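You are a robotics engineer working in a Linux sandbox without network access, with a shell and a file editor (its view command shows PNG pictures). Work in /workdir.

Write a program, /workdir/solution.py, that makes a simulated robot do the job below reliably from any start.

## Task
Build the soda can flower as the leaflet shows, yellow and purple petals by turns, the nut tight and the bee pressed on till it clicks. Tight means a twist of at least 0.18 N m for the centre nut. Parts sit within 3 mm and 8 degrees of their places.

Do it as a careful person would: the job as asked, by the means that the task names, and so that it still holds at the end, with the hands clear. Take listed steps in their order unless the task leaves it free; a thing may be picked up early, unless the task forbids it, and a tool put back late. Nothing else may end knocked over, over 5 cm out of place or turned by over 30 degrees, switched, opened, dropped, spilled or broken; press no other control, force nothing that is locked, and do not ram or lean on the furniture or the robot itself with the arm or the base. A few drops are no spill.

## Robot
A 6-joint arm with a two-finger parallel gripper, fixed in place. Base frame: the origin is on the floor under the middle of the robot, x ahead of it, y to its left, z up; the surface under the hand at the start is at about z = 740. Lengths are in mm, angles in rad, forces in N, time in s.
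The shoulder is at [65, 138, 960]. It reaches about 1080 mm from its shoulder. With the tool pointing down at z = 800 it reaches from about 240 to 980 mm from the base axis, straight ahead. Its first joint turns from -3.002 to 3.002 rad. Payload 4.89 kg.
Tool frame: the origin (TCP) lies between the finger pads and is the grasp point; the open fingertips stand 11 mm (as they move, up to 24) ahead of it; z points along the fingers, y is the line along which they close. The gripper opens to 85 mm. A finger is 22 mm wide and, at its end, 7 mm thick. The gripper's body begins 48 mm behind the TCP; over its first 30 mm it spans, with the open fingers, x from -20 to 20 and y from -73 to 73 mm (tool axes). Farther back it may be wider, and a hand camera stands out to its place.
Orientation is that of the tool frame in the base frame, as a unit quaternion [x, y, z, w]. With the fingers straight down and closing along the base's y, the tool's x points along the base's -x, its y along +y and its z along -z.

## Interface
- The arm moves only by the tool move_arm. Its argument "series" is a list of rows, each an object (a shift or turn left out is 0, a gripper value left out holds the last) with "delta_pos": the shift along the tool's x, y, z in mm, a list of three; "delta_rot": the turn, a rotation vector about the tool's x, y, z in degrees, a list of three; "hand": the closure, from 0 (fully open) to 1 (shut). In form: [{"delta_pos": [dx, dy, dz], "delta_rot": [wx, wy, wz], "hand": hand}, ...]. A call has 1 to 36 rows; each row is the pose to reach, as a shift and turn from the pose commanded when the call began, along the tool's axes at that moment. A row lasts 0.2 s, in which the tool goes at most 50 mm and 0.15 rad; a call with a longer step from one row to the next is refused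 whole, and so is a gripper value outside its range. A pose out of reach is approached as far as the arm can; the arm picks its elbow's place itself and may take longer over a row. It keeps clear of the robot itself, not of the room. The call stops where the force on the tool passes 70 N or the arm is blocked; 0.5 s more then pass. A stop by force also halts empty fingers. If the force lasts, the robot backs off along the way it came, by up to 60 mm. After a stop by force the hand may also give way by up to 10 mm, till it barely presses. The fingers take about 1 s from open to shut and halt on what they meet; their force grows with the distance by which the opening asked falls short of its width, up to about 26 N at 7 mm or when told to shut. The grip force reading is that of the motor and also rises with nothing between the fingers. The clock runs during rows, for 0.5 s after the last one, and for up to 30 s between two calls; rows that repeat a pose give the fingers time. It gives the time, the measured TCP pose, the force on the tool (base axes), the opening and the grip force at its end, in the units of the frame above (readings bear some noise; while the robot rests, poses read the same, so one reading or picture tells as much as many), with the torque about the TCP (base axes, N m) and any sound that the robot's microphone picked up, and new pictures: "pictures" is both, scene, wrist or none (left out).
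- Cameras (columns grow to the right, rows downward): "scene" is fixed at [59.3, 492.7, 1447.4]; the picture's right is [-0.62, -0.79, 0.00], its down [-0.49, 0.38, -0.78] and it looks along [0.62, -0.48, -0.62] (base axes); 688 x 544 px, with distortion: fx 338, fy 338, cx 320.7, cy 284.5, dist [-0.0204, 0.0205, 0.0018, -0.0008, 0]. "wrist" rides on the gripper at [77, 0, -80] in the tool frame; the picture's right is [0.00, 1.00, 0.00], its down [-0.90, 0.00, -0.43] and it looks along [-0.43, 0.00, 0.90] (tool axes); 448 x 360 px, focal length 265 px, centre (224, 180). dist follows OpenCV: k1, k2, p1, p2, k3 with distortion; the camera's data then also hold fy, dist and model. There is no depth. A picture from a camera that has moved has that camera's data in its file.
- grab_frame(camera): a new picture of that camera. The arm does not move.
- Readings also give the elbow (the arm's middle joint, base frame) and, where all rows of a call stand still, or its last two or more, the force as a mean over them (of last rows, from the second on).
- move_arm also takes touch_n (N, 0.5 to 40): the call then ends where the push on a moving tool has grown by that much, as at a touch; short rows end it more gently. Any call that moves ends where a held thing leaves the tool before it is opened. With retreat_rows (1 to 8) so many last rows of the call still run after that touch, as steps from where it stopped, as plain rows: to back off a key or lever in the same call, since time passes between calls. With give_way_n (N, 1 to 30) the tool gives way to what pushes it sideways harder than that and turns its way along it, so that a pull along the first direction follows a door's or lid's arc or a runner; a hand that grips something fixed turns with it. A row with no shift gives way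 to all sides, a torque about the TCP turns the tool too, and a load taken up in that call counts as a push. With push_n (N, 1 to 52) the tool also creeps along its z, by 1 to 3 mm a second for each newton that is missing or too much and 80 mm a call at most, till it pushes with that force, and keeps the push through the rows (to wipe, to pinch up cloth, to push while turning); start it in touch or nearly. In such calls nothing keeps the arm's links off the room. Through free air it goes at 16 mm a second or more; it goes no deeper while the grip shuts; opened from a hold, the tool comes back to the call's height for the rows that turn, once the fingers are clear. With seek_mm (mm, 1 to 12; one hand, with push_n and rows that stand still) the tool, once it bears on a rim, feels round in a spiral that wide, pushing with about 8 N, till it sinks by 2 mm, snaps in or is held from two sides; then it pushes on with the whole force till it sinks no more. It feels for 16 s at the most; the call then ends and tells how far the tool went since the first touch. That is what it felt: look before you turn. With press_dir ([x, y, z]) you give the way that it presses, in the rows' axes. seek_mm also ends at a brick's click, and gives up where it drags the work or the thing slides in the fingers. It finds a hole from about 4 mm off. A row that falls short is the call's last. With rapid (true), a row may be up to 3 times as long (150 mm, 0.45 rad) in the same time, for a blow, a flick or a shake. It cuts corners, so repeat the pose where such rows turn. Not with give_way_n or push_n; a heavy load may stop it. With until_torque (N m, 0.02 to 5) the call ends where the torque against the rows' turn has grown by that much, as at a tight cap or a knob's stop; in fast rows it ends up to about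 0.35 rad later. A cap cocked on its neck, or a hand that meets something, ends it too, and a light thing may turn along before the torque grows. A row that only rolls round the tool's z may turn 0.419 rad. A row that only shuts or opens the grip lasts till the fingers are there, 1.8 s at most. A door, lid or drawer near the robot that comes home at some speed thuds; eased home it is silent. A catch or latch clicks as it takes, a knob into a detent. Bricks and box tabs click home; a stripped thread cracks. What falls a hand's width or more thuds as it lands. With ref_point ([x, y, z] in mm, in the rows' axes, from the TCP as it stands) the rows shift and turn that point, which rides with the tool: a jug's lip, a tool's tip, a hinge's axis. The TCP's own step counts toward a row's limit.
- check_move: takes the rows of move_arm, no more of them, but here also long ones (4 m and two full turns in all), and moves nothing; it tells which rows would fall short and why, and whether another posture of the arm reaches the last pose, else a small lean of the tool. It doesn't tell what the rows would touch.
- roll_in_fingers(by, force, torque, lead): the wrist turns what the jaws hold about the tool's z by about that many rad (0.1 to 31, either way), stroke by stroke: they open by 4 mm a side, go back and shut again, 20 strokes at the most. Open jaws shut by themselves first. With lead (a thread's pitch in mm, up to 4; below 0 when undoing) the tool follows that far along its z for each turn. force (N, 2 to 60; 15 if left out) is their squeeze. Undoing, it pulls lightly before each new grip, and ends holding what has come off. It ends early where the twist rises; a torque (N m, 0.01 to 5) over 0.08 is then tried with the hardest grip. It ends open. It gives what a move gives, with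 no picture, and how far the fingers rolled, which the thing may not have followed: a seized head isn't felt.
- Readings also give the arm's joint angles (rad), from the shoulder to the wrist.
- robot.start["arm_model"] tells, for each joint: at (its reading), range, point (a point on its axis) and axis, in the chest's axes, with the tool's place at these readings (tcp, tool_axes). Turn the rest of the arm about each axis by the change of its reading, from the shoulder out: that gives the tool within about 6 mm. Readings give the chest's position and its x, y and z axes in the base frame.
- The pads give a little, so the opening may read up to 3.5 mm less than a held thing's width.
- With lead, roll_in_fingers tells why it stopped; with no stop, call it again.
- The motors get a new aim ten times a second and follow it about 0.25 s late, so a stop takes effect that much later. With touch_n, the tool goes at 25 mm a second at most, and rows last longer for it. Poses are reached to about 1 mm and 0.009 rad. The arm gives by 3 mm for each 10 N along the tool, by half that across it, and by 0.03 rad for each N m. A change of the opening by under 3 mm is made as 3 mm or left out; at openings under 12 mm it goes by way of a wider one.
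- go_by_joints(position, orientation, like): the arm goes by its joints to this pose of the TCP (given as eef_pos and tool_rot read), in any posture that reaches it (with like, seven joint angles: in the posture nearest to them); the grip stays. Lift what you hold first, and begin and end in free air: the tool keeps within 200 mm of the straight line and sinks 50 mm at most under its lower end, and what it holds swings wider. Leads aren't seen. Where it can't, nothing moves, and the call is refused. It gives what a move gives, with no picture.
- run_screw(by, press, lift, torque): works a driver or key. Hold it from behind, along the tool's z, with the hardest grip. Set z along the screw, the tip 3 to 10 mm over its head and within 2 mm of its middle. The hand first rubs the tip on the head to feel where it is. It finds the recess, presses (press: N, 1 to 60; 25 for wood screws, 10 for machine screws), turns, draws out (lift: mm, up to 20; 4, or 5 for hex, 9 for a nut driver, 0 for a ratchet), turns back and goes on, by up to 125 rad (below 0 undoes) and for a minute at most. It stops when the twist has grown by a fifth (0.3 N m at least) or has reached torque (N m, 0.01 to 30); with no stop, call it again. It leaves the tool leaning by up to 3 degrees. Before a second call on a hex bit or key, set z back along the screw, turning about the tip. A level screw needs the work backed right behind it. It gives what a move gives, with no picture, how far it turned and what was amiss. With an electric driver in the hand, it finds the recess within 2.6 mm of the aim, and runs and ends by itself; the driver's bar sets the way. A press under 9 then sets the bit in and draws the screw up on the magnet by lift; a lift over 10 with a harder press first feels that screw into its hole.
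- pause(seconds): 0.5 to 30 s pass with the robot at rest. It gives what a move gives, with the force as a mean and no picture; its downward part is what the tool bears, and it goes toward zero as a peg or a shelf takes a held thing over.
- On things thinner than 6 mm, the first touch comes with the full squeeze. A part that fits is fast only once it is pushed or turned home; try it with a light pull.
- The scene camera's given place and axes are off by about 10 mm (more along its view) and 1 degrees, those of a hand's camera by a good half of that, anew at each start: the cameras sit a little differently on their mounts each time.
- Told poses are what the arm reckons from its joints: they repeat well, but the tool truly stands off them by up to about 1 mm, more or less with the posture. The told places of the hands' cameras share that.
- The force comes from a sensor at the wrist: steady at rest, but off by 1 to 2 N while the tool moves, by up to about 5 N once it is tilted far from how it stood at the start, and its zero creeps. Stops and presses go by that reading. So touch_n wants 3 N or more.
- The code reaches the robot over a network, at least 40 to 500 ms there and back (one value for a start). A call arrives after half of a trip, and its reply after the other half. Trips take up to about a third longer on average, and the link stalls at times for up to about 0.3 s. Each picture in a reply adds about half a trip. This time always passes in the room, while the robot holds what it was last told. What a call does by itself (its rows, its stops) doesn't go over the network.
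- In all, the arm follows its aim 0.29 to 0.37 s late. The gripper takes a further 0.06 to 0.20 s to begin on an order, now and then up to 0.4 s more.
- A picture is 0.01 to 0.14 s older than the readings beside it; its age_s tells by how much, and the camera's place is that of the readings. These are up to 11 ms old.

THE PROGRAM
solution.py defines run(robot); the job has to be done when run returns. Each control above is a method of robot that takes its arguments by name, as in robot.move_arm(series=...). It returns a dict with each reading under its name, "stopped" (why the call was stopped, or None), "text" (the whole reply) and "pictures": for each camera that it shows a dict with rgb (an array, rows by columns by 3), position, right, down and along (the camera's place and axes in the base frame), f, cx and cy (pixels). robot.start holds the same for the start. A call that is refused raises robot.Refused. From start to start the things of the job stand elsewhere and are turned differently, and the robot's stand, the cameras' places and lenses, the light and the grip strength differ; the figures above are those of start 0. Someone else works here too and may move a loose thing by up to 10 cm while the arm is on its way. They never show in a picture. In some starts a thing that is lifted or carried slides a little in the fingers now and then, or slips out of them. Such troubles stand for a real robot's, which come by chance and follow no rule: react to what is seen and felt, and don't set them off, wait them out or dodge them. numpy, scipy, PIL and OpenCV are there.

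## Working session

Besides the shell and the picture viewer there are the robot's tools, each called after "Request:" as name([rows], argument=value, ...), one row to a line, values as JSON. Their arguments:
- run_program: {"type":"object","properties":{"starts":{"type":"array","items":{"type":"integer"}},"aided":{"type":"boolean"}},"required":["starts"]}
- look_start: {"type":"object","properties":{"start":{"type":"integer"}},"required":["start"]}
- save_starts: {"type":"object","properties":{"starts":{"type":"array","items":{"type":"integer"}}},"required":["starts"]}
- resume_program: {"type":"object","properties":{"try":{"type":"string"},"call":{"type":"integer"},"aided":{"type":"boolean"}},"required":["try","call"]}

Start 0 reads:
time_s: 0.0
eef_pos: [599.4, 113.7, 1028.2]
tool_rot: [0.0, 1.0, -0.001, 0.001]
wrist_force: [0.0, 0.0, 0.0]
wrist_torque: [0.0, 0.0, 0.0]
finger_gap: 85.2
gripper_force: 0.1
joint angles: [-0.038, 0.138, 0.0, 1.719, 1.859, 1.573, -0.037]
elbow: [118.9, 5.0, 1381.2]
chest position: [-0.1, 0.0, 960.1]
chest axes: [[1.0, 0.0004, 0.0], [-0.0004, 1.0, 0.0], [0.0, 0.0, 1.0]]
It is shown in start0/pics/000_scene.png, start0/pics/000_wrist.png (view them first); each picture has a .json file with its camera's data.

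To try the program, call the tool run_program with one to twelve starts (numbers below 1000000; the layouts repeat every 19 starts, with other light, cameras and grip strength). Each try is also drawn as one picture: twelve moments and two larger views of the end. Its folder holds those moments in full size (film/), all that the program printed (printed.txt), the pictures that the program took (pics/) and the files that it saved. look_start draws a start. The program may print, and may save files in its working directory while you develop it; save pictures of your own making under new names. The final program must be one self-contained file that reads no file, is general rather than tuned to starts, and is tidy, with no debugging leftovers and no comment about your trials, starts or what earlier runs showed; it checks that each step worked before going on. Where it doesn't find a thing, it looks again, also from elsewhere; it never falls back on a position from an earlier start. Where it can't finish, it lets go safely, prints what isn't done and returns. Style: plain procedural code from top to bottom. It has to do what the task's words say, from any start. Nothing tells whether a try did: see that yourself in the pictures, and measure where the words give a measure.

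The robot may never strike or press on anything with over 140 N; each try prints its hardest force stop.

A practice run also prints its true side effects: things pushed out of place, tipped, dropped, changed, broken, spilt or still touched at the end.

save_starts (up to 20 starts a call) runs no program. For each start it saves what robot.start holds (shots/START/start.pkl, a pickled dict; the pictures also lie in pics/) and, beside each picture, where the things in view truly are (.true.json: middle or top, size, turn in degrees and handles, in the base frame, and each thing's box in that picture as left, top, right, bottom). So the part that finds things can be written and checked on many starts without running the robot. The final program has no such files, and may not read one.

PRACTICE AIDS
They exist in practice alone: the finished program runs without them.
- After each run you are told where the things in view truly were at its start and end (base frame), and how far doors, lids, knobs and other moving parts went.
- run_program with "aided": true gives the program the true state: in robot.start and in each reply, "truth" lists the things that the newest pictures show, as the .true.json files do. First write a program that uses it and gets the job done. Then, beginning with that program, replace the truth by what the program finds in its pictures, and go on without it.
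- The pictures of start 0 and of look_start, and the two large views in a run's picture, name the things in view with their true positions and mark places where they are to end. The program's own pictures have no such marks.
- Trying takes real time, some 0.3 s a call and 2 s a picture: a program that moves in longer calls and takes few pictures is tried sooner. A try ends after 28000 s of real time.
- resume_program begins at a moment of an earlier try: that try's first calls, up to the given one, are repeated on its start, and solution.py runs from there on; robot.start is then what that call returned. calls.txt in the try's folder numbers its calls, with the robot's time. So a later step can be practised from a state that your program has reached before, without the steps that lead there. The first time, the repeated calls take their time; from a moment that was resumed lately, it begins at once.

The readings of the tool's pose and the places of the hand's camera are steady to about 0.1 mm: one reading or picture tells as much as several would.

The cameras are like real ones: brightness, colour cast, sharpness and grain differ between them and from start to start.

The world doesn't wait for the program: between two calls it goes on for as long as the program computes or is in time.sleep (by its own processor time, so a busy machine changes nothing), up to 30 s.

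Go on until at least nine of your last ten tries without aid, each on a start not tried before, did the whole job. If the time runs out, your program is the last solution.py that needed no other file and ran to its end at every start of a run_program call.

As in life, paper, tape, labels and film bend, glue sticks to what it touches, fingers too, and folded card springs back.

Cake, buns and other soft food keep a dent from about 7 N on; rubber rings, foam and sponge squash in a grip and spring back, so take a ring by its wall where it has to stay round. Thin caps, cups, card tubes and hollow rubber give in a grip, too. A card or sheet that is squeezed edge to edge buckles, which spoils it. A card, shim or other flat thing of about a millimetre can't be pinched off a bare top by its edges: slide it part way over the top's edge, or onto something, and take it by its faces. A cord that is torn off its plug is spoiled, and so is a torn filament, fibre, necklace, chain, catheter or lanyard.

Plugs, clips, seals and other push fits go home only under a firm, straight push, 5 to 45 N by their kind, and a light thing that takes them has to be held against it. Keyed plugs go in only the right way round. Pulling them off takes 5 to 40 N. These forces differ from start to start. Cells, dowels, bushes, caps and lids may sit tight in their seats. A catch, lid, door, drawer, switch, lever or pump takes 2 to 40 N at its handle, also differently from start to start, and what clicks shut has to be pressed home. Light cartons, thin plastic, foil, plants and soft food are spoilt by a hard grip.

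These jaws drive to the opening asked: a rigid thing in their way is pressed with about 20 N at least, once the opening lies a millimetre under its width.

```bash
cd /workdir; ls -laR . | head -50; cat start0/pics/*.json; nproc; free -g; python3 -V
```

```text
.:
total 16
drwxr-xr-x  4 agent agent 4096 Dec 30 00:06 .
drwxr-xr-x 22 root  root  4096 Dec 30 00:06 ..
drwxr-xr-x  2 agent agent 4096 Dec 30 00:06 pics
drwxr-xr-x  3 agent agent 4096 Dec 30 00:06 start0

./pics:
total 8
drwxr-xr-x 2 agent agent 4096 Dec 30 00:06 .
drwxr-xr-x 4 agent agent 4096 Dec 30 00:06 ..

./start0:
total 12
drwxr-xr-x 3 agent agent 4096 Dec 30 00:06 .
drwxr-xr-x 4 agent agent 4096 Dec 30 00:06 ..
drwxr-xr-x 2 agent agent 4096 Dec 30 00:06 pics

./start0/pics:
total 732
drwxr-xr-x 2 agent agent   4096 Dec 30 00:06 .
drwxr-xr-x 3 agent agent   4096 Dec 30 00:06 ..
-rw-r--r-- 1 agent agent    275 Jan  1  1970 000_scene.json
-rw-r--r-- 1 agent agent 497452 Jan  1  1970 000_scene.png
-rw-r--r-- 1 agent agent    193 Jan  1  1970 000_wrist.json
-rw-r--r-- 1 agent agent 231306 Jan  1  1970 000_wrist.png
{"position": [59.3, 492.7, 1447.4], "right": [-0.6164, -0.7874, 0.0], "down": [-0.4884, 0.3823, -0.7844], "along": [0.6176, -0.4835, -0.6203], "f": 338.0, "cx": 320.7, "cy": 284.5, "fy": 338.0, "dist": [-0.0204, 0.0205, 0.0018, -0.0008, 0], "model": "radial", "age_s": 0.021}{"position": [521.5, 112.8, 1107.5], "right": [0.0009, 1.0, -0.0025], "down": [0.9021, 0.0002, 0.4317], "along": [0.4317, -0.0027, -0.9021], "f": 264.7, "cx": 224.0, "cy": 180.0, "age_s": 0.05}2
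               total        used        free      shared  buff/cache   available
Mem:               3           0           3           0           0           3
Swap:              0           0           0
Python 3.13.15
```

View /workdir/start0/pics/000_scene.png

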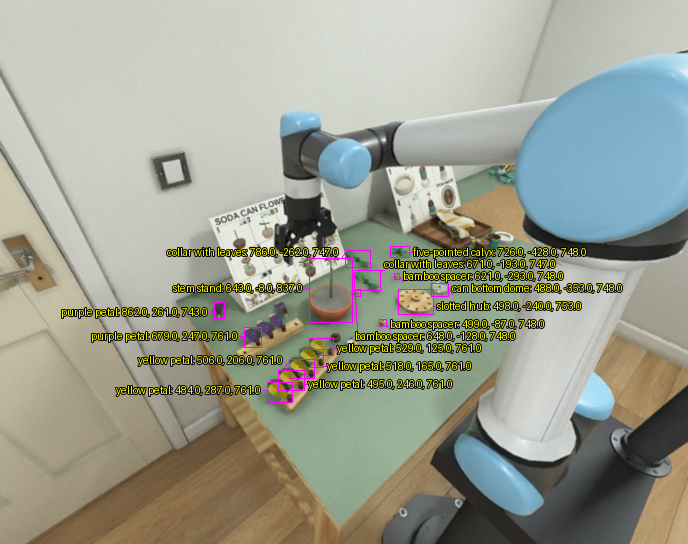

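View /workdir/start0/pics/000_wrist.png

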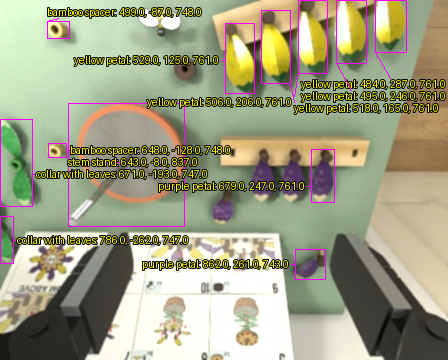

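Request:
save_starts(starts=[0,1,2,3,4,5,6,7,8,9,10,11,12,13,14,15,16,17,18])

```text
shots/0: start.pkl, pics/000_scene.true.json, pics/000_wrist.true.json
shots/1: start.pkl, pics/000_scene.true.json, pics/000_wrist.true.json
shots/2: start.pkl, pics/000_scene.true.json, pics/000_wrist.true.json
shots/3: start.pkl, pics/000_scene.true.json, pics/000_wrist.true.json
shots/4: start.pkl, pics/000_scene.true.json, pics/000_wrist.true.json
shots/5: start.pkl, pics/000_scene.true.json, pics/000_wrist.true.json
shots/6: start.pkl, pics/000_scene.true.json, pics/000_wrist.true.json
shots/7: start.pkl, pics/000_scene.true.json, pics/000_wrist.true.json
shots/8: start.pkl, pics/000_scene.true.json, pics/000_wrist.true.json
shots/9: start.pkl, pics/000_scene.true.json, pics/000_wrist.true.json
shots/10: start.pkl, pics/000_scene.true.json, pics/000_wrist.true.json
shots/11: start.pkl, pics/000_scene.true.json, pics/000_wrist.true.json
shots/12: start.pkl, pics/000_scene.true.json, pics/000_wrist.true.json
shots/13: start.pkl, pics/000_scene.true.json, pics/000_wrist.true.json
shots/14: start.pkl, pics/000_scene.true.json, pics/000_wrist.true.json
shots/15: start.pkl, pics/000_scene.true.json, pics/000_wrist.true.json
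shots/16: start.pkl, pics/000_scene.true.json, pics/000_wrist.true.json
shots/17: start.pkl, pics/000_scene.true.json, pics/000_wrist.true.json
shots/18: start.pkl, pics/000_scene.true.json, pics/000_wrist.true.json
```

Request:
look_start(start=1)

```text
time_s: 0.0
eef_pos: [528.7, 185.5, 1012.8]
tool_rot: [-0.001, 1.0, 0.0, 0.0]
wrist_force: [0.0, 0.0, 0.0]
wrist_torque: [0.0, 0.0, 0.0]
finger_gap: 85.2
gripper_force: 0.1
joint angles: [0.108, 0.038, 0.0, 1.871, 1.908, 1.571, 0.106]
elbow: [75.1, 9.0, 1385.1]
chest position: [0.1, 0.1, 960.0]
chest axes: [[1.0, 0.0, 0.0], [0.0, 1.0, 0.0], [0.0, 0.0, 1.0]]
pictures: runs/002_start1/pics/000_scene.png, runs/002_start1/pics/000_wrist.png
```

```bash
cd /workdir; ls shots/0 shots/0/pics; cat shots/0/pics/000_scene.true.json; echo; cat shots/0/pics/000_wrist.true.json; python3 -c "
import pickle
d=pickle.load(open('shots/0/start.pkl','rb'))
for k,v in d.items():
    if k!='pictures': print(k, v)
for k,v in d['pictures'].items():
    print(k,{a:(b if a!='rgb' else b.shape) for a,b in v.items()})
"; pip list 2>/dev/null
```

```text
shots/0:
pics
start.pkl

shots/0/pics:
000_scene.json
000_scene.png
000_scene.true.json
000_wrist.json
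000_wrist.png
000_wrist.true.json
{"time_s": 0.0, "things": [{"name": "stem stand", "centre": [643.0, -8.0, 837.0], "size": [132.0, 132.0, 194.0], "yaw": 180.0, "tilt": 0, "foot_top_z": [740.0, 934.0], "box": [309, 258, 352, 322]}, {"name": "bamboo spacer", "centre": [499.0, -87.0, 748.0], "size": [17.0, 17.0, 16.0], "yaw": 174.0, "tilt": 0, "foot_top_z": [740.0, 756.0], "box": [379, 319, 386, 326]}, {"name": "collar with leaves", "centre": [671.0, -193.0, 747.0], "size": [136.0, 28.0, 13.0], "yaw": 175.0, "tilt": 0, "foot_top_z": [740.0, 753.0], "box": [354, 270, 380, 290]}, {"name": "bamboo spacer", "centre": [621.0, -293.0, 748.0], "size": [17.0, 17.0, 16.0], "yaw": -22.0, "tilt": 0, "foot_top_z": [740.0, 756.0], "box": [394, 273, 399, 279]}, {"name": "collar with leaves", "centre": [786.0, -262.0, 747.0], "size": [136.0, 28.0, 13.0], "yaw": -2.0, "tilt": 0, "foot_top_z": [740.0, 753.0], "box": [345, 250, 370, 267]}, {"name": "bamboo spacer", "centre": [648.0, -128.0, 748.0], "size": [17.0, 17.0, 16.0], "yaw": -71.0, "tilt": 0, "foot_top_z": [740.0, 756.0], "box": [355, 289, 360, 296]}, {"name": "five-pointed calyx", "centre": [726.0, -428.0, 748.0], "size": [73.0, 76.0, 16.0], "yaw": -70.0, "tilt": 0, "foot_top_z": [740.0, 756.0], "box": [390, 246, 409, 257]}, {"name": "slotted hub", "centre": [498.0, -240.0, 753.0], "size": [109.0, 109.0, 26.0], "yaw": -83.0, "tilt": 0, "foot_top_z": [740.0, 766.0], "box": [398, 289, 433, 314]}, {"name": "can bottom dome", "centre": [488.0, -353.0, 748.0], "size": [53.0, 53.0, 16.0], "yaw": 68.0, "tilt": 0, "foot_top_z": [740.0, 756.0], "box": [431, 283, 448, 296]}, {"name": "yellow petal", "centre": [484.0, 287.0, 761.0], "size": [76.0, 32.0, 29.0], "yaw": 16.0, "tilt": 3, "foot_top_z": [744.0, 778.0], "box": [267, 382, 292, 402]},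 {"name": "yellow petal", "centre": [495.0, 246.0, 761.0], "size": [76.0, 32.0, 29.0], "yaw": 16.0, "tilt": 3, "foot_top_z": [744.0, 778.0], "box": [278, 370, 304, 390]}, {"name": "yellow petal", "centre": [506.0, 206.0, 761.0], "size": [76.0, 32.0, 29.0], "yaw": 16.0, "tilt": 3, "foot_top_z": [744.0, 778.0], "box": [289, 359, 314, 378]}, {"name": "yellow petal", "centre": [518.0, 165.0, 761.0], "size": [76.0, 32.0, 29.0], "yaw": 16.0, "tilt": 3, "foot_top_z": [744.0, 778.0], "box": [299, 349, 323, 367]}, {"name": "yellow petal", "centre": [529.0, 125.0, 761.0], "size": [76.0, 32.0, 29.0], "yaw": 16.0, "tilt": 3, "foot_top_z": [744.0, 778.0], "box": [309, 338, 333, 355]}, {"name": "purple petal", "centre": [862.0, 261.0, 743.0], "size": [76.0, 32.0, 29.0], "yaw": -27.0, "tilt": 22, "foot_top_z": [715.0, 771.0], "box": [214, 302, 224, 318]}, {"name": "purple petal", "centre": [679.0, 247.0, 761.0], "size": [76.0, 32.0, 29.0], "yaw": 0.0, "tilt": 3, "foot_top_z": [744.0, 778.0], "box": [244, 327, 261, 347]}]}
{"time_s": 0.0, "things": [{"name": "stem stand", "centre": [643.0, -8.0, 837.0], "size": [132.0, 132.0, 194.0], "yaw": 180.0, "tilt": 0, "foot_top_z": [740.0, 934.0], "box": [68, 103, 184, 226]}, {"name": "bamboo spacer", "centre": [499.0, -87.0, 748.0], "size": [17.0, 17.0, 16.0], "yaw": 174.0, "tilt": 0, "foot_top_z": [740.0, 756.0], "box": [47, 21, 69, 38]}, {"name": "collar with leaves", "centre": [671.0, -193.0, 747.0], "size": [136.0, 28.0, 13.0], "yaw": 175.0, "tilt": 0, "foot_top_z": [740.0, 753.0], "box": [0, 119, 32, 206]}, {"name": "bamboo spacer", "centre": [621.0, -293.0, 748.0], "size": [17.0, 17.0, 16.0], "yaw": -22.0, "tilt": 0, "foot_top_z": [740.0, 756.0]}, {"name": "collar with leaves", "centre": [786.0, -262.0, 747.0], "size": [136.0, 28.0, 13.0],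 "yaw": -2.0, "tilt": 0, "foot_top_z": [740.0, 753.0], "box": [0, 216, 13, 263]}, {"name": "bamboo spacer", "centre": [648.0, -128.0, 748.0], "size": [17.0, 17.0, 16.0], "yaw": -71.0, "tilt": 0, "foot_top_z": [740.0, 756.0], "box": [48, 143, 66, 157]}, {"name": "five-pointed calyx", "centre": [726.0, -428.0, 748.0], "size": [73.0, 76.0, 16.0], "yaw": -70.0, "tilt": 0, "foot_top_z": [740.0, 756.0]}, {"name": "slotted hub", "centre": [498.0, -240.0, 753.0], "size": [109.0, 109.0, 26.0], "yaw": -83.0, "tilt": 0, "foot_top_z": [740.0, 766.0]}, {"name": "can bottom dome", "centre": [488.0, -353.0, 748.0], "size": [53.0, 53.0, 16.0], "yaw": 68.0, "tilt": 0, "foot_top_z": [740.0, 756.0]}, {"name": "yellow petal", "centre": [484.0, 287.0, 761.0], "size": [76.0, 32.0, 29.0], "yaw": 16.0, "tilt": 3, "foot_top_z": [744.0, 778.0], "box": [375, 0, 406, 52]}, {"name": "yellow petal", "centre": [495.0, 246.0, 761.0], "size": [76.0, 32.0, 29.0], "yaw": 16.0, "tilt": 3, "foot_top_z": [744.0, 778.0], "box": [336, 0, 366, 63]}, {"name": "yellow petal", "centre": [506.0, 206.0, 761.0], "size": [76.0, 32.0, 29.0], "yaw": 16.0, "tilt": 3, "foot_top_z": [744.0, 778.0], "box": [298, 0, 327, 73]}, {"name": "yellow petal", "centre": [518.0, 165.0, 761.0], "size": [76.0, 32.0, 29.0], "yaw": 16.0, "tilt": 3, "foot_top_z": [744.0, 778.0], "box": [261, 10, 290, 83]}, {"name": "yellow petal", "centre": [529.0, 125.0, 761.0], "size": [76.0, 32.0, 29.0], "yaw": 16.0, "tilt": 3, "foot_top_z": [744.0, 778.0], "box": [225, 23, 254, 93]}, {"name": "purple petal", "centre": [862.0, 261.0, 743.0], "size": [76.0, 32.0, 29.0], "yaw": -27.0, "tilt": 22, "foot_top_z": [715.0, 771.0], "box": [295, 249, 325, 279]}, {"name": "purple petal", "centre": [679.0, 247.0, 761.0], "size": [76.0, 32.0, 29.0], "yaw": 0.0, "tilt":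 3, "foot_top_z": [744.0, 778.0], "box": [311, 149, 334, 202]}]}stopped None
text time_s: 0.0
eef_pos: [599.4, 113.7, 1028.2]
tool_rot: [0.0, 1.0, -0.001, 0.001]
wrist_force: [0.0, 0.0, 0.0]
wrist_torque: [0.0, 0.0, 0.0]
finger_gap: 85.2
gripper_force: 0.1
joint angles: [-0.038, 0.138, 0.0, 1.719, 1.859, 1.573, -0.037]
elbow: [118.9, 5.0, 1381.2]
chest position: [-0.1, 0.0, 960.1]
chest axes: [[1.0, 0.0004, 0.0], [-0.0004, 1.0, 0.0], [0.0, 0.0, 1.0]]
time_s 0.0
eef_pos [599.4, 113.7, 1028.2]
tool_rot [0.0, 1.0, -0.001, 0.001]
wrist_force [0.0, 0.0, 0.0]
wrist_torque [0.0, 0.0, 0.0]
finger_gap 85.2
gripper_force 0.1
joint angles [-0.038, 0.138, 0.0, 1.719, 1.859, 1.573, -0.037]
elbow [118.9, 5.0, 1381.2]
chest position [-0.1, 0.0, 960.1]
chest axes [[1.0, 0.0004, 0.0], [-0.0004, 1.0, 0.0], [0.0, 0.0, 1.0]]
arm_model {'at': [-0.03787, 0.13771, 0.0, 1.7195, 1.85825, 1.57202, -0.03718], 'range': [[-2.96706, 2.96706], [-1.65806, 1.95477], [0.0, 0.0], [0.03491, 2.86234], [-1.15192, 4.76475], [-2.96706, 2.96706], [-3.05433, 3.05433]], 'point': [[60.0, 0.0, 0.0], [65.2, 137.9, 0.0], [65.2, 137.9, 0.0], [118.6, 4.8, 421.0], [494.3, -9.5, 310.2], [499.1, 117.4, 310.2], [599.2, 113.5, 210.3]], 'axis': [[0.0, 0.0, 1.0], [0.0379, 0.9993, 0.0], [0.0, 0.0, 0.0], [0.0379, 0.9993, 0.0], [-0.0379, -0.9993, 0.0], [-0.9993, 0.0379, -0.001], [0.001, -0.0013, -1.0]], 'slides': [False, False, False, False, False, False, False], 'tcp': [599.3, 113.3, 68.3], 'tool_axes': [[-1.0, 0.0008, -0.001], [0.0008, 1.0, -0.0013], [0.001, -0.0013, -1.0]]}
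scene {'position': array([  59.3,  492.7, 1447.4]), 'right': array([-0.6164, -0.7874,  0.    ]), 'down': array([-0.4884,  0.3823, -0.7844]), 'along': array([ 0.6176, -0.4835, -0.6203]), 'f': 338.0, 'cx': 320.7, 'cy': 284.5, 'fy': 338.0, 'dist': array([-0.0204,  0.0205,  0.0018, -0.0008,  0.    ]), 'model': 'radial', 'age_s': 0.021, 'rgb': (544, 688, 3)}
wrist {'position': array([ 521.5,  112.8, 1107.5]), 'right': array([ 9.0e-04,  1.0e+00, -2.5e-03]), 'down': array([9.021e-01, 2.000e-04, 4.317e-01]), 'along': array([ 0.4317, -0.0027, -0.9021]), 'f': 264.7, 'cx': 224.0, 'cy': 180.0, 'age_s': 0.05, 'rgb': (360, 448, 3)}
```

View /workdir/runs/002_start1/pics/000_scene.png

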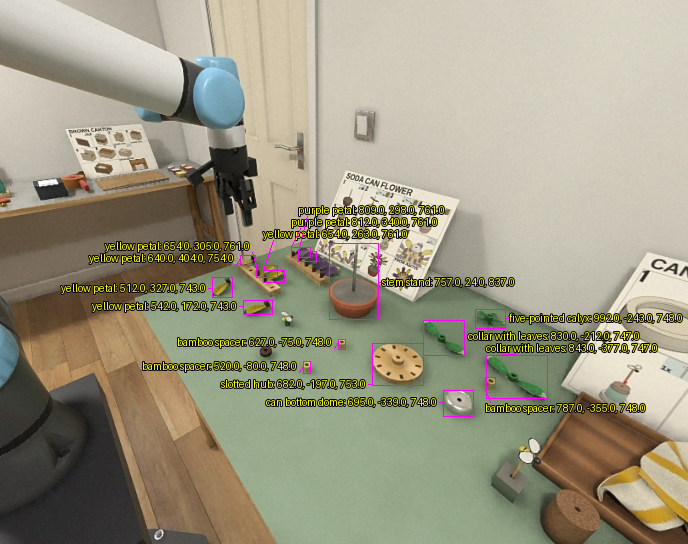

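View /workdir/runs/002_start1/pics/000_wrist.png

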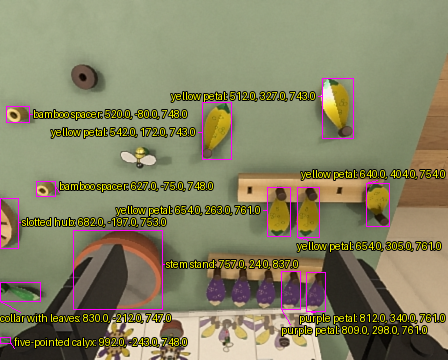

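```bash
cd /workdir; mkdir -p v; cat > mont.py <<'E'
import pickle, numpy as np, cv2
S=[pickle.load(open(f'shots/{i}/start.pkl','rb')) for i in range(19)]
for k in range(0,19,4):
    ims=[S[i]['pictures']['scene']['rgb'] for i in range(k,min(19,k+4))]
    while len(ims)<4: ims.append(ims[0]*0)
    print([i.shape for i in ims])
    m=np.vstack([np.hstack(ims[:2]),np.hstack(ims[2:])])
    cv2.imwrite(f'v/sc{k}.png',m[...,::-1])
for k in range(0,19,12):
    ims=[S[i]['pictures']['wrist']['rgb'] for i in range(k,min(19,k+12))]
    while len(ims)<12: ims.append(ims[0]*0)
    m=np.vstack([np.hstack(ims[j:j+4]) for j in (0,4,8)])
    cv2.imwrite(f'v/wr{k}.png',m[...,::-1])
for i,s in enumerate(S):
    p=s['pictures']
    print(i,s['eef_pos'],s['tool_rot'],p['scene']['position'],p['scene']['f'],p['wrist']['f'],p['wrist']['position']-s['eef_pos'],p['wrist']['along'],s['chest position'], p['wrist'].get('dist'))
E
python3 mont.py
```

```text
[(544, 688, 3), (544, 688, 3), (544, 688, 3), (544, 688, 3)]
[(544, 688, 3), (544, 688, 3), (544, 688, 3), (544, 688, 3)]
[(544, 688, 3), (544, 688, 3), (544, 688, 3), (544, 688, 3)]
[(544, 688, 3), (544, 688, 3), (544, 688, 3), (544, 688, 3)]
[(544, 688, 3), (544, 688, 3), (544, 688, 3), (544, 688, 3)]
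0 [599.4, 113.7, 1028.2] [0.0, 1.0, -0.001, 0.001] [  59.3  492.7 1447.4] 338.0 264.7 [-77.9  -0.9  79.3] [ 0.4317 -0.0027 -0.9021] [-0.1, 0.0, 960.1] None
1 [528.7, 185.5, 1012.8] [-0.001, 1.0, 0.0, 0.0] [ 227.8 -490.  1288.6] 329.3 264.7 [-75.8   0.6  79.2] [ 4.306e-01  5.000e-04 -9.026e-01] [0.1, 0.1, 960.0] None
2 [536.9, 159.7, 1006.9] [0.001, 1.0, 0.001, 0.0] [ 404.3 -638.8 1447.6] 298.1 264.7 [-77.7   0.6  79.5] [ 0.4305  0.0015 -0.9026] [-0.0, -0.1, 960.0] None
3 [375.4, 226.4, 1100.1] [0.0, 1.0, 0.0, 0.0] [ 402.7  491.6 1444.5] 295.8 264.7 [-77.1   1.   79.6] [ 4.300e-01 -4.000e-04 -9.028e-01] [0.2, -0.0, 960.0] None
4 [612.0, -97.8, 1056.8] [-0.001, 1.0, 0.0, 0.0] [ 403.5  487.6 1289. ] 276.9 264.7 [-77.    0.5  79.4] [ 4.300e-01  7.000e-04 -9.028e-01] [-0.2, 0.1, 960.0] None
5 [525.8, 260.1, 1085.0] [0.0, 1.0, 0.0, 0.001] [ 399.4 -638.8 1286.7] 286.4 264.7 [-76.4  -0.3  79.5] [ 4.324e-01  1.000e-04 -9.017e-01] [-0.1, -0.1, 959.6] None
6 [391.2, -250.5, 1081.2] [-0.001, 1.0, 0.0, 0.0] [ 401.  -642.9 1443.5] 332.5 264.7 [-76.2  -0.5  79.7] [ 0.4289  0.     -0.9033] [-0.0, 0.2, 960.1] None
7 [470.2, 291.3, 1046.4] [0.0, 1.0, 0.0, 0.0] [ 405.6 -641.4 1445.6] 355.7 264.7 [-76.   -1.   78.3] [ 4.314e-01  4.000e-04 -9.022e-01] [0.1, -0.1, 960.2] None
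8 [331.7, -284.1, 1033.8] [-0.001, 1.0, -0.001, 0.0] [ 404.6 -644.4 1443.5] 376.2 264.7 [-75.9   0.5  79.2] [ 4.303e-01 -3.000e-04 -9.027e-01] [0.0, -0.1, 960.1] None
9 [574.5, -222.4, 1007.3] [-0.001, 1.0, 0.0, 0.0] [  63.9 -496.8 1286.5] 285.6 264.7 [-77.9  -0.2  79.3] [ 4.298e-01  3.000e-04 -9.029e-01] [0.0, 0.0, 960.0] None
10 [545.6, -312.0, 1011.7] [0.0, 1.0, 0.0, 0.0] [ 405.3  491.7 1445.2] 324.2 264.7 [-77.1  -0.8  79.5] [ 4.306e-01 -4.000e-04 -9.025e-01] [0.2, 0.1, 959.9] None
11 [386.7, -371.5, 1013.9] [0.0, 1.0, 0.0, 0.0] [ 219.7  639.4 1446. ] 319.2 264.7 [-77.3   0.1  79.4] [ 4.298e-01 -2.000e-04 -9.030e-01] [-0.0, 0.0, 959.9] None
12 [483.9, 408.8, 1060.9] [0.0, 1.0, 0.0, 0.0] [ 406.7 -640.5 1447. ] 311.0 264.7 [-77.9  -0.7  79.2] [ 4.304e-01  9.000e-04 -9.026e-01] [0.1, 0.0, 960.1] None
13 [511.2, -370.5, 1069.3] [-0.001, 1.0, 0.0, 0.0] [ 226.2  490.6 1446.6] 364.5 264.7 [-76.   -0.2  79.5] [ 0.4296  0.0015 -0.903 ] [0.2, 0.1, 960.1] None
14 [443.5, -252.7, 1085.7] [-0.001, 1.0, 0.0, 0.0] [ 406.4  491.9 1445.7] 372.3 264.7 [-76.2  -0.4  75.2] [ 0.4291  0.0023 -0.9033] [-0.1, -0.2, 960.0] None
15 [443.3, -236.2, 1093.6] [0.0, 1.0, 0.0, 0.0] [ 225.2  639.7 1447. ] 323.8 264.7 [-76.9  -0.9  79.2] [ 4.308e-01 -6.000e-04 -9.025e-01] [0.0, 0.1, 959.9] None
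16 [507.4, -301.3, 1073.2] [0.001, 1.0, 0.0, -0.001] [  58.8 -491.3 1288.2] 286.2 264.7 [-78.    0.5  79.6] [ 4.286e-01 -9.000e-04 -9.035e-01] [0.0, 0.1, 960.0] None
17 [450.4, 221.5, 1078.5] [-0.001, 1.0, 0.0, 0.001] [  61.5 -495.6 1448. ] 307.6 264.7 [-77.3  -1.   79.5] [ 0.433   0.0017 -0.9014] [-0.1, 0.1, 959.9] None
18 [523.1, 119.2, 1088.5] [-0.001, 1.0, 0.0, 0.0] [ 227.4  489.3 1289. ] 279.6 264.7 [-77.5   0.4  79.5] [ 0.4296  0.0015 -0.903 ] [0.1, -0.1, 959.9] None
```

View /workdir/v/sc0.png

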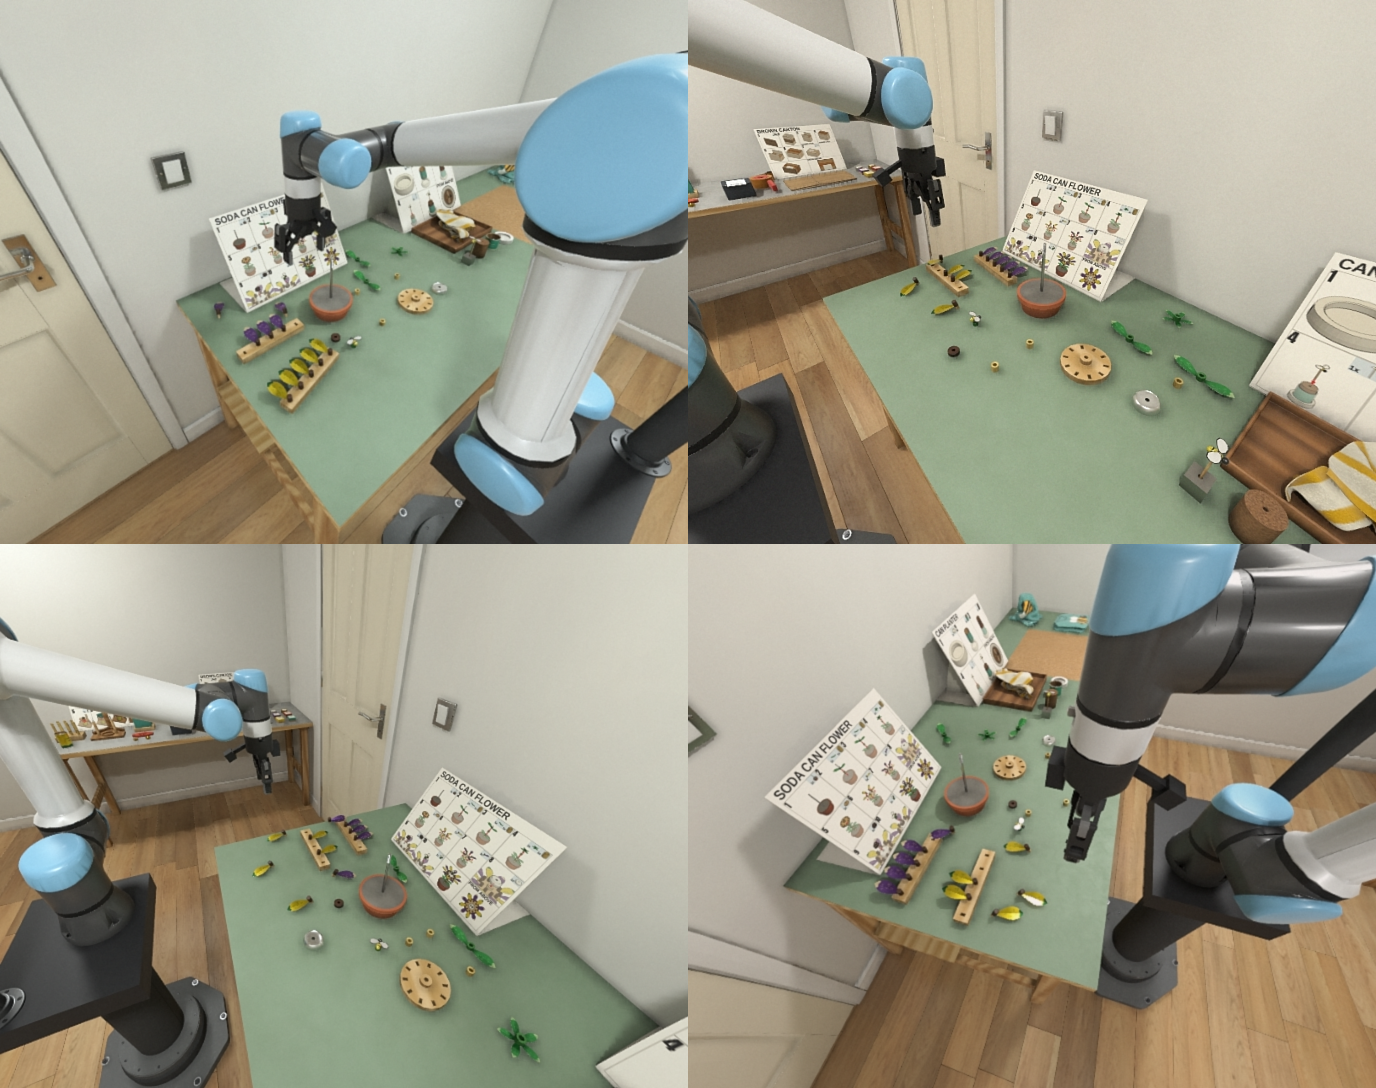

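View /workdir/v/wr0.png

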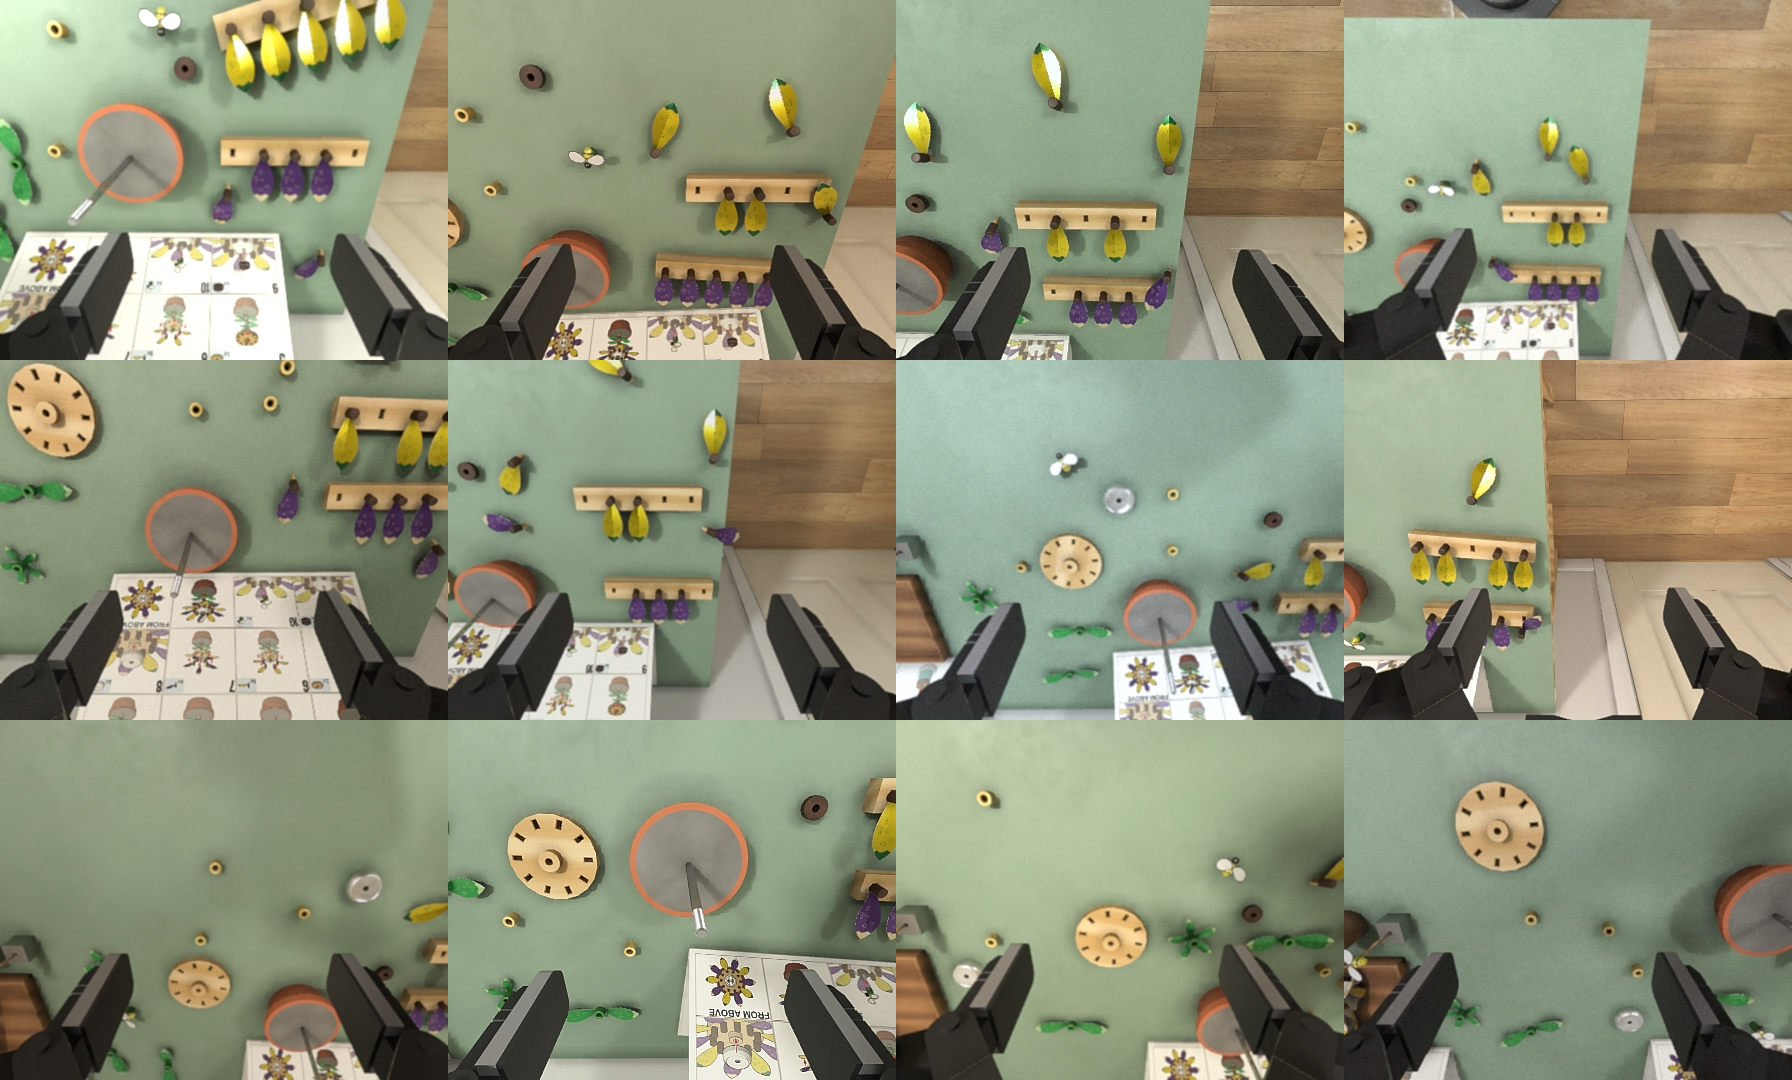

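View /workdir/v/wr12.png

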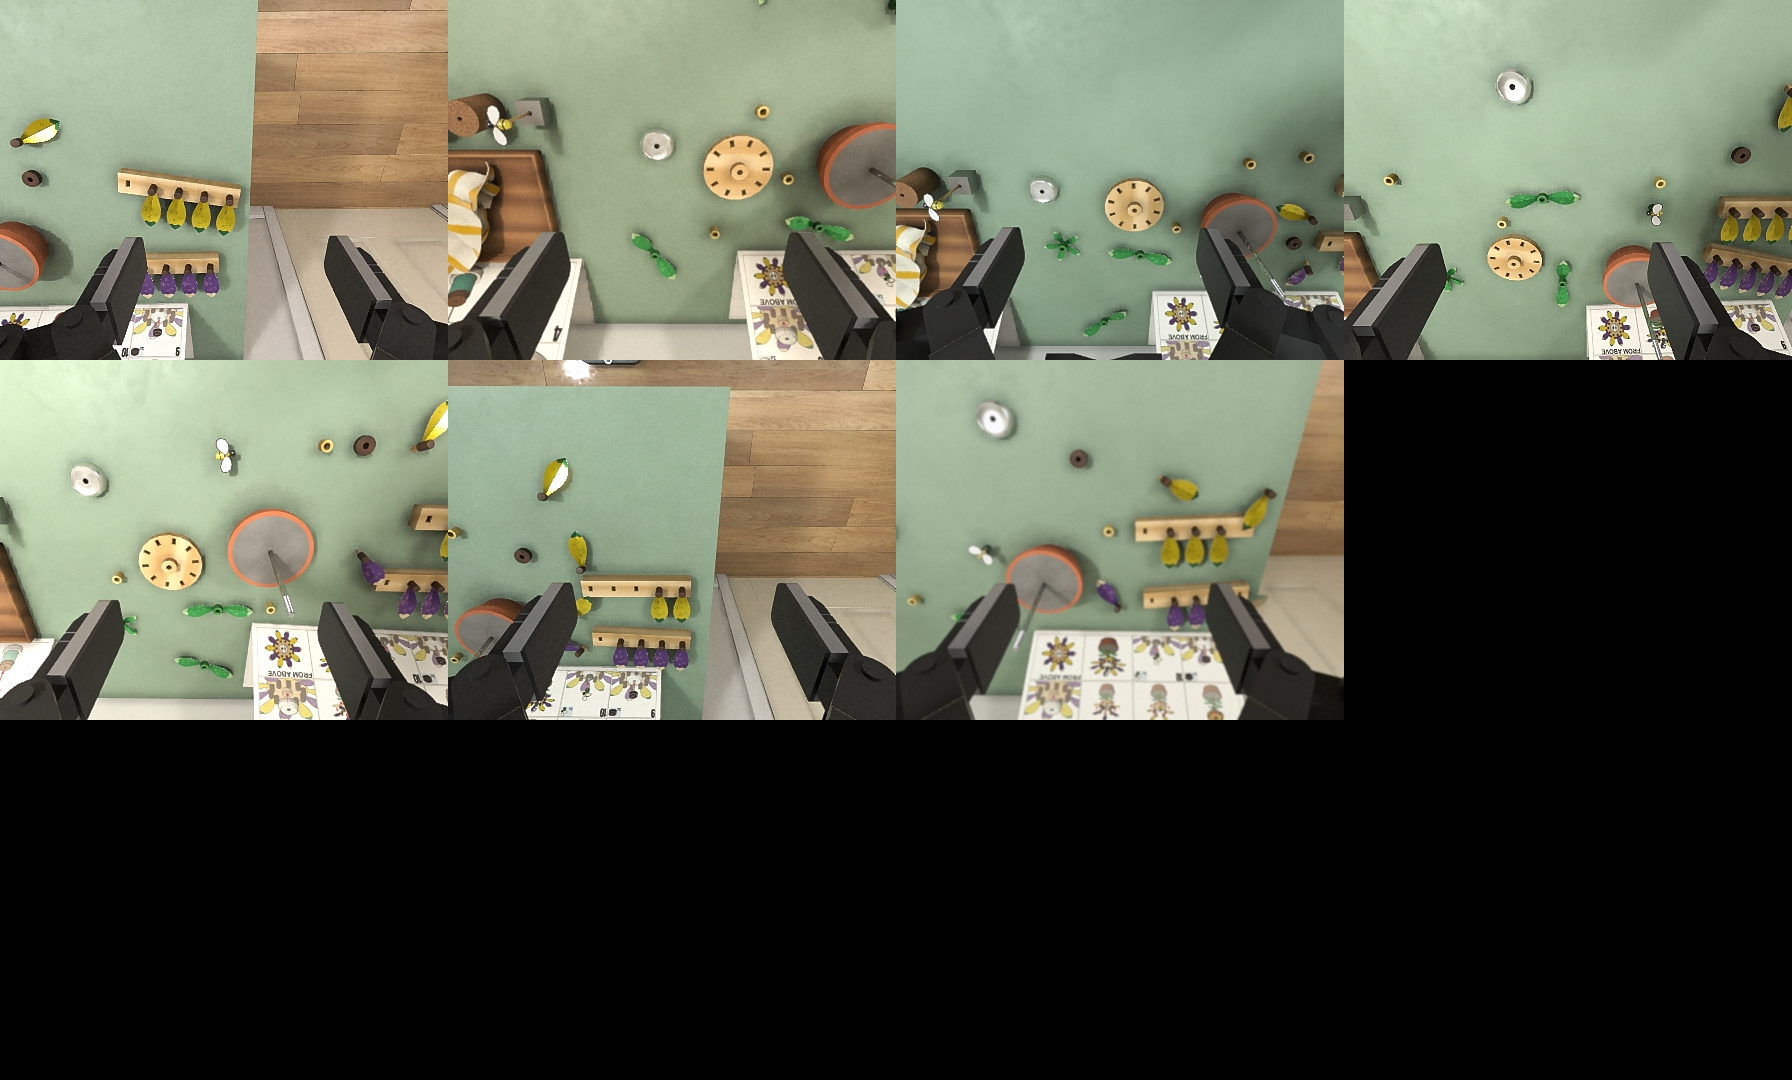

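```bash
cd /workdir; python3 - <<'E'
import json
for i in range(19):
    T={}
    for c in ('scene','wrist'):
        for t in json.load(open(f'shots/{i}/pics/000_{c}.true.json'))['things']:
            T[(t['name'],tuple(t['centre']))]=t
    print(i,len(T))
    s=''
    for t in T.values():
        if 'petal' in t['name'] and t['tilt']!=3: s+=f"  {t['name'][0]} {[int(x) for x in t['centre']]} yaw {t['yaw']:.0f} tilt {t['tilt']};"
        if 'stem' in t['name']: s+=f"  stem {[int(x) for x in t['centre']]} {t['yaw']};"
    print(s)
names=set()
for i in range(19):
    for c in ('scene','wrist'):
        for t in json.load(open(f'shots/{i}/pics/000_{c}.true.json'))['things']:
            names.add((t['name'],tuple(t['size']),tuple(sorted(t.keys()))))
for n in names: print(n)
E
python3 -c "import numpy, scipy, cv2, PIL; print(numpy.__version__, scipy.__version__, cv2.__version__)"; python3 -c "import matplotlib" ; python3 -c "import torch"; python3 -c "import sklearn"; which gcc g++
```

```text
0 16
  stem [643, -8, 837] 180.0;  p [862, 261, 743] yaw -27 tilt 22;
1 16
  stem [757, 24, 837] -44.0;  y [640, 404, 754] yaw -154 tilt 1;  y [512, 327, 743] yaw -158 tilt 22;  y [542, 172, 743] yaw 158 tilt 22;
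2 16
  stem [771, -178, 837] -82.0;  y [568, 217, 743] yaw -178 tilt 22;  y [485, 71, 743] yaw -166 tilt 22;  y [553, -103, 743] yaw 179 tilt 22;  p [812, 219, 757] yaw -25 tilt 18;
3 16
  stem [695, -50, 837] -74.0;  y [475, 252, 743] yaw -159 tilt 22;  y [429, 196, 743] yaw 179 tilt 22;  y [504, 68, 743] yaw 4 tilt 22;
4 16
  stem [693, -144, 837] 83.0;  y [463, 79, 743] yaw -109 tilt 22;  p [761, 248, 743] yaw 4 tilt 22;
5 16
  stem [746, -55, 837] 93.0;  y [483, 320, 743] yaw 180 tilt 22;  y [388, 174, 743] yaw -125 tilt 22;  y [538, 9, 743] yaw -34 tilt 22;  p [640, 345, 736] yaw 65 tilt 37;
6 16
  stem [648, -180, 837] 92.0;  y [575, -1, 743] yaw 98 tilt 22;  p [722, 270, 743] yaw 173 tilt 22;
7 16
  stem [663, -136, 837] -109.0;  y [480, 155, 743] yaw 151 tilt 22;  p [740, 212, 758] yaw 146 tilt 8;
8 16
  stem [657, -150, 837] 91.0;  y [376, 196, 743] yaw 142 tilt 22;  y [457, 203, 743] yaw 91 tilt 22;  y [447, 35, 743] yaw -62 tilt 22;
9 16
  stem [591, -205, 837] -31.0;  y [537, 210, 754] yaw -94 tilt 90;  y [367, 153, 743] yaw 84 tilt 22;  y [417, 41, 743] yaw -47 tilt 22;
10 16
  stem [855, -119, 837] 174.0;  y [573, 174, 743] yaw 56 tilt 22;  y [587, -11, 743] yaw 126 tilt 22;
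11 16
  stem [476, -98, 837] -86.0;  y [529, 250, 743] yaw -170 tilt 22;  y [371, 145, 743] yaw 51 tilt 22;  p [690, 266, 754] yaw 180 tilt 90;
12 16
  stem [725, 13, 837] 23.0;  y [507, 116, 743] yaw 114 tilt 22;
13 16
  stem [593, -90, 837] -91.0;  y [452, 268, 743] yaw -115 tilt 22;  y [360, 7, 743] yaw -14 tilt 22;  p [829, 294, 743] yaw -4 tilt 22;
14 16
  stem [645, -33, 837] -100.0;  y [588, 363, 754] yaw -49 tilt 90;  y [423, 145, 743] yaw 174 tilt 22;  y [543, 185, 752] yaw -28 tilt 4;  y [634, 93, 743] yaw -107 tilt 22;
15 16
  stem [769, -92, 837] 162.0;  y [446, 119, 743] yaw 18 tilt 22;
16 16
  stem [619, -229, 837] -86.0;  y [452, 149, 743] yaw 59 tilt 22;  y [442, -8, 743] yaw 151 tilt 22;
17 16
  stem [761, -118, 837] -96.0;  y [475, 35, 743] yaw 146 tilt 22;  y [604, 57, 743] yaw -174 tilt 22;  y [720, 44, 752] yaw 145 tilt 6;
18 16
  stem [717, -10, 837] -90.0;  y [593, 348, 752] yaw -27 tilt 4;  y [558, 219, 743] yaw 63 tilt 22;  p [783, 372, 754] yaw 137 tilt 90;
('slotted hub', (109.0, 109.0, 26.0), ('box', 'centre', 'foot_top_z', 'name', 'size', 'tilt', 'yaw'))
('slotted hub', (109.0, 109.0, 26.0), ('centre', 'foot_top_z', 'name', 'size', 'tilt', 'yaw'))
('can bottom dome', (53.0, 53.0, 16.0), ('centre', 'foot_top_z', 'name', 'size', 'tilt', 'yaw'))
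('collar with leaves', (136.0, 28.0, 13.0), ('box', 'centre', 'foot_top_z', 'name', 'size', 'tilt', 'yaw'))
('can bottom dome', (53.0, 53.0, 16.0), ('box', 'centre', 'foot_top_z', 'name', 'size', 'tilt', 'yaw'))
('purple petal', (76.0, 32.0, 29.0), ('box', 'centre', 'foot_top_z', 'name', 'size', 'tilt', 'yaw'))
('collar with leaves', (136.0, 28.0, 13.0), ('centre', 'foot_top_z', 'name', 'size', 'tilt', 'yaw'))
('yellow petal', (76.0, 32.0, 29.0), ('centre', 'foot_top_z', 'name', 'size', 'tilt', 'yaw'))
('purple petal', (76.0, 32.0, 29.0), ('centre', 'foot_top_z', 'name', 'size', 'tilt', 'yaw'))
('stem stand', (132.0, 132.0, 194.0), ('box', 'centre', 'foot_top_z', 'name', 'size', 'tilt', 'yaw'))
('bamboo spacer', (17.0, 17.0, 16.0), ('centre', 'foot_top_z', 'name', 'size', 'tilt', 'yaw'))
('yellow petal', (76.0, 32.0, 29.0), ('box', 'centre', 'foot_top_z', 'name', 'size', 'tilt', 'yaw'))
('five-pointed calyx', (73.0, 76.0, 16.0), ('centre', 'foot_top_z', 'name', 'size', 'tilt', 'yaw'))
('five-pointed calyx', (73.0, 76.0, 16.0), ('box', 'centre', 'foot_top_z', 'name', 'size', 'tilt', 'yaw'))
('bamboo spacer', (17.0, 17.0, 16.0), ('box', 'centre', 'foot_top_z', 'name', 'size', 'tilt', 'yaw'))
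2.3.5 1.16.1 4.12.0Traceback (most recent call last):
  File "<string>", line 1, in <module>
    import matplotlib
ModuleNotFoundError: No module named 'matplotlib'
Traceback (most recent call last):
  File "<string>", line 1, in <module>
    import torch
ModuleNotFoundError: No module named 'torch'
Traceback (most recent call last):
  File "<string>", line 1, in <module>
    import sklearn
ModuleNotFoundError: No module named 'sklearn'
which: no gcc in (/usr/local/sbin:/usr/local/bin:/usr/sbin:/usr/bin:/sbin:/bin)
which: no g++ in (/usr/local/sbin:/usr/local/bin:/usr/sbin:/usr/bin:/sbin:/bin)
```

```bash
cd /workdir; cat > lib0.py <<'E'
import numpy as np, cv2, pickle
from scipy.spatial.transform import Rotation as Rot
G={}
def keep(r):
    G['r']=r
    return r
def pose():
    r=G['r']; return np.array(r['eef_pos'],float), Rot.from_quat(r['tool_rot']).as_matrix()
def down(yaw=0.0,pitch=0.0):
    return Rot.from_euler('z',yaw,degrees=True).as_matrix()@Rot.from_euler('y',-pitch,degrees=True).as_matrix()@np.diag([-1.,1,-1])
def rows_to(p,R,step=45,rs=0.13,hand=None,n=None):
    p0,R0=pose()
    d=R0.T@(np.array(p,float)-p0); w=Rot.from_matrix(R0.T@R).as_rotvec()
    n=n or int(max(1,np.ceil(np.linalg.norm(d)/step),np.ceil(np.linalg.norm(w)/rs)))
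    rows=[{'delta_pos':list(map(float,d*k/n)),'delta_rot':list(map(float,np.degrees(w)*k/n))} for k in range(1,n+1)]
    if hand is not None:
        for r in rows: r['hand']=hand
    return rows
def goto(p,R,pictures='none',step=45,hand=None,**kw):
    rows=rows_to(p,R,step=step,hand=hand)
    rows=rows+[rows[-1]]
    return keep(G['robot'].move_arm(series=rows,pictures=pictures,**kw))
CAM=np.array([77.,0,-80]); 
def cam_at(c,R): return np.array(c,float)-R@CAM
def view(target,dist,yaw=0,pitch=0):
    R=down(yaw,pitch); al=R@np.array([-0.43,0,0.903])
    return cam_at(np.array(target,float)-al*dist,R),R
def save(name,r):
    pickle.dump({k:v for k,v in r.items()},open(name+'.pkl','wb'))
E
python3 - <<'E'
import pickle,numpy as np
s=pickle.load(open('/workdir/shots/0/start.pkl','rb'))
c=s['pictures']['wrist']
def ray(c,u,v): return c['along']+c['right']*(u-c['cx'])/c['f']+c['down']*(v-c['cy'])/c['f']
for uv in [(25,233),(279,233)]:
    d=ray(c,*uv); print(c['position']+d*(742-c['position'][2])/d[2])
w=c
c=s['pictures']['scene']
for uv in [(252,312),(347,270),(209,217)]:
    d=ray(c,*uv); print(c['position']+d*(742-c['position'][2])/d[2], d/np.linalg.norm(d))
    for z in (850,900,950): print('  ',c['position']+d*(z-c['position'][2])/d[2])
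E
```

```text
[ 796.21376073 -226.05349386  742.        ]
[795.79305826 204.65731685 742.        ]
[784.32177114 191.25278932 742.        ] [ 0.68688782 -0.285592   -0.66829809]
   [673.31758729 237.40575041 850.        ]
   [621.92676144 258.77286203 900.        ]
   [570.53593559 280.13997365 950.        ]
[ 769.43739695 -182.06092221  742.        ] [ 0.58828097 -0.55897494 -0.58435649]
   [660.71207959 -78.75190661 850.        ]
   [610.37628451 -30.92365866 900.        ]
   [560.04048943  16.9045893  950.        ]
[1457.22157882   36.83980069  742.        ] [ 0.857188   -0.27952776 -0.43254244]
   [1243.19332462  106.63410396  850.        ]
   [1144.1061699  138.9462814  900.       ]
   [1045.01901518  171.25845884  950.        ]
```

```bash
cd /workdir; cat lib0.py > solution.py; cat >> solution.py <<'E'
def run(robot):
    G['robot']=robot; keep(robot.start)
    import os; print(os.getcwd())
    for i,(t,d,p) in enumerate([((880,-10,860),330,25),((900,100,890),220,25),((900,-10,890),220,25),((900,-120,890),220,25),
        ((840,-130,800),210,5),((840,100,800),210,5)]):
        pp,R=view(t,d,0,p)
        r=goto(pp,R,'wrist'); print(pp,r['text'])
        save(f'v{i}',r)
E
```

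```text
(no output)
```

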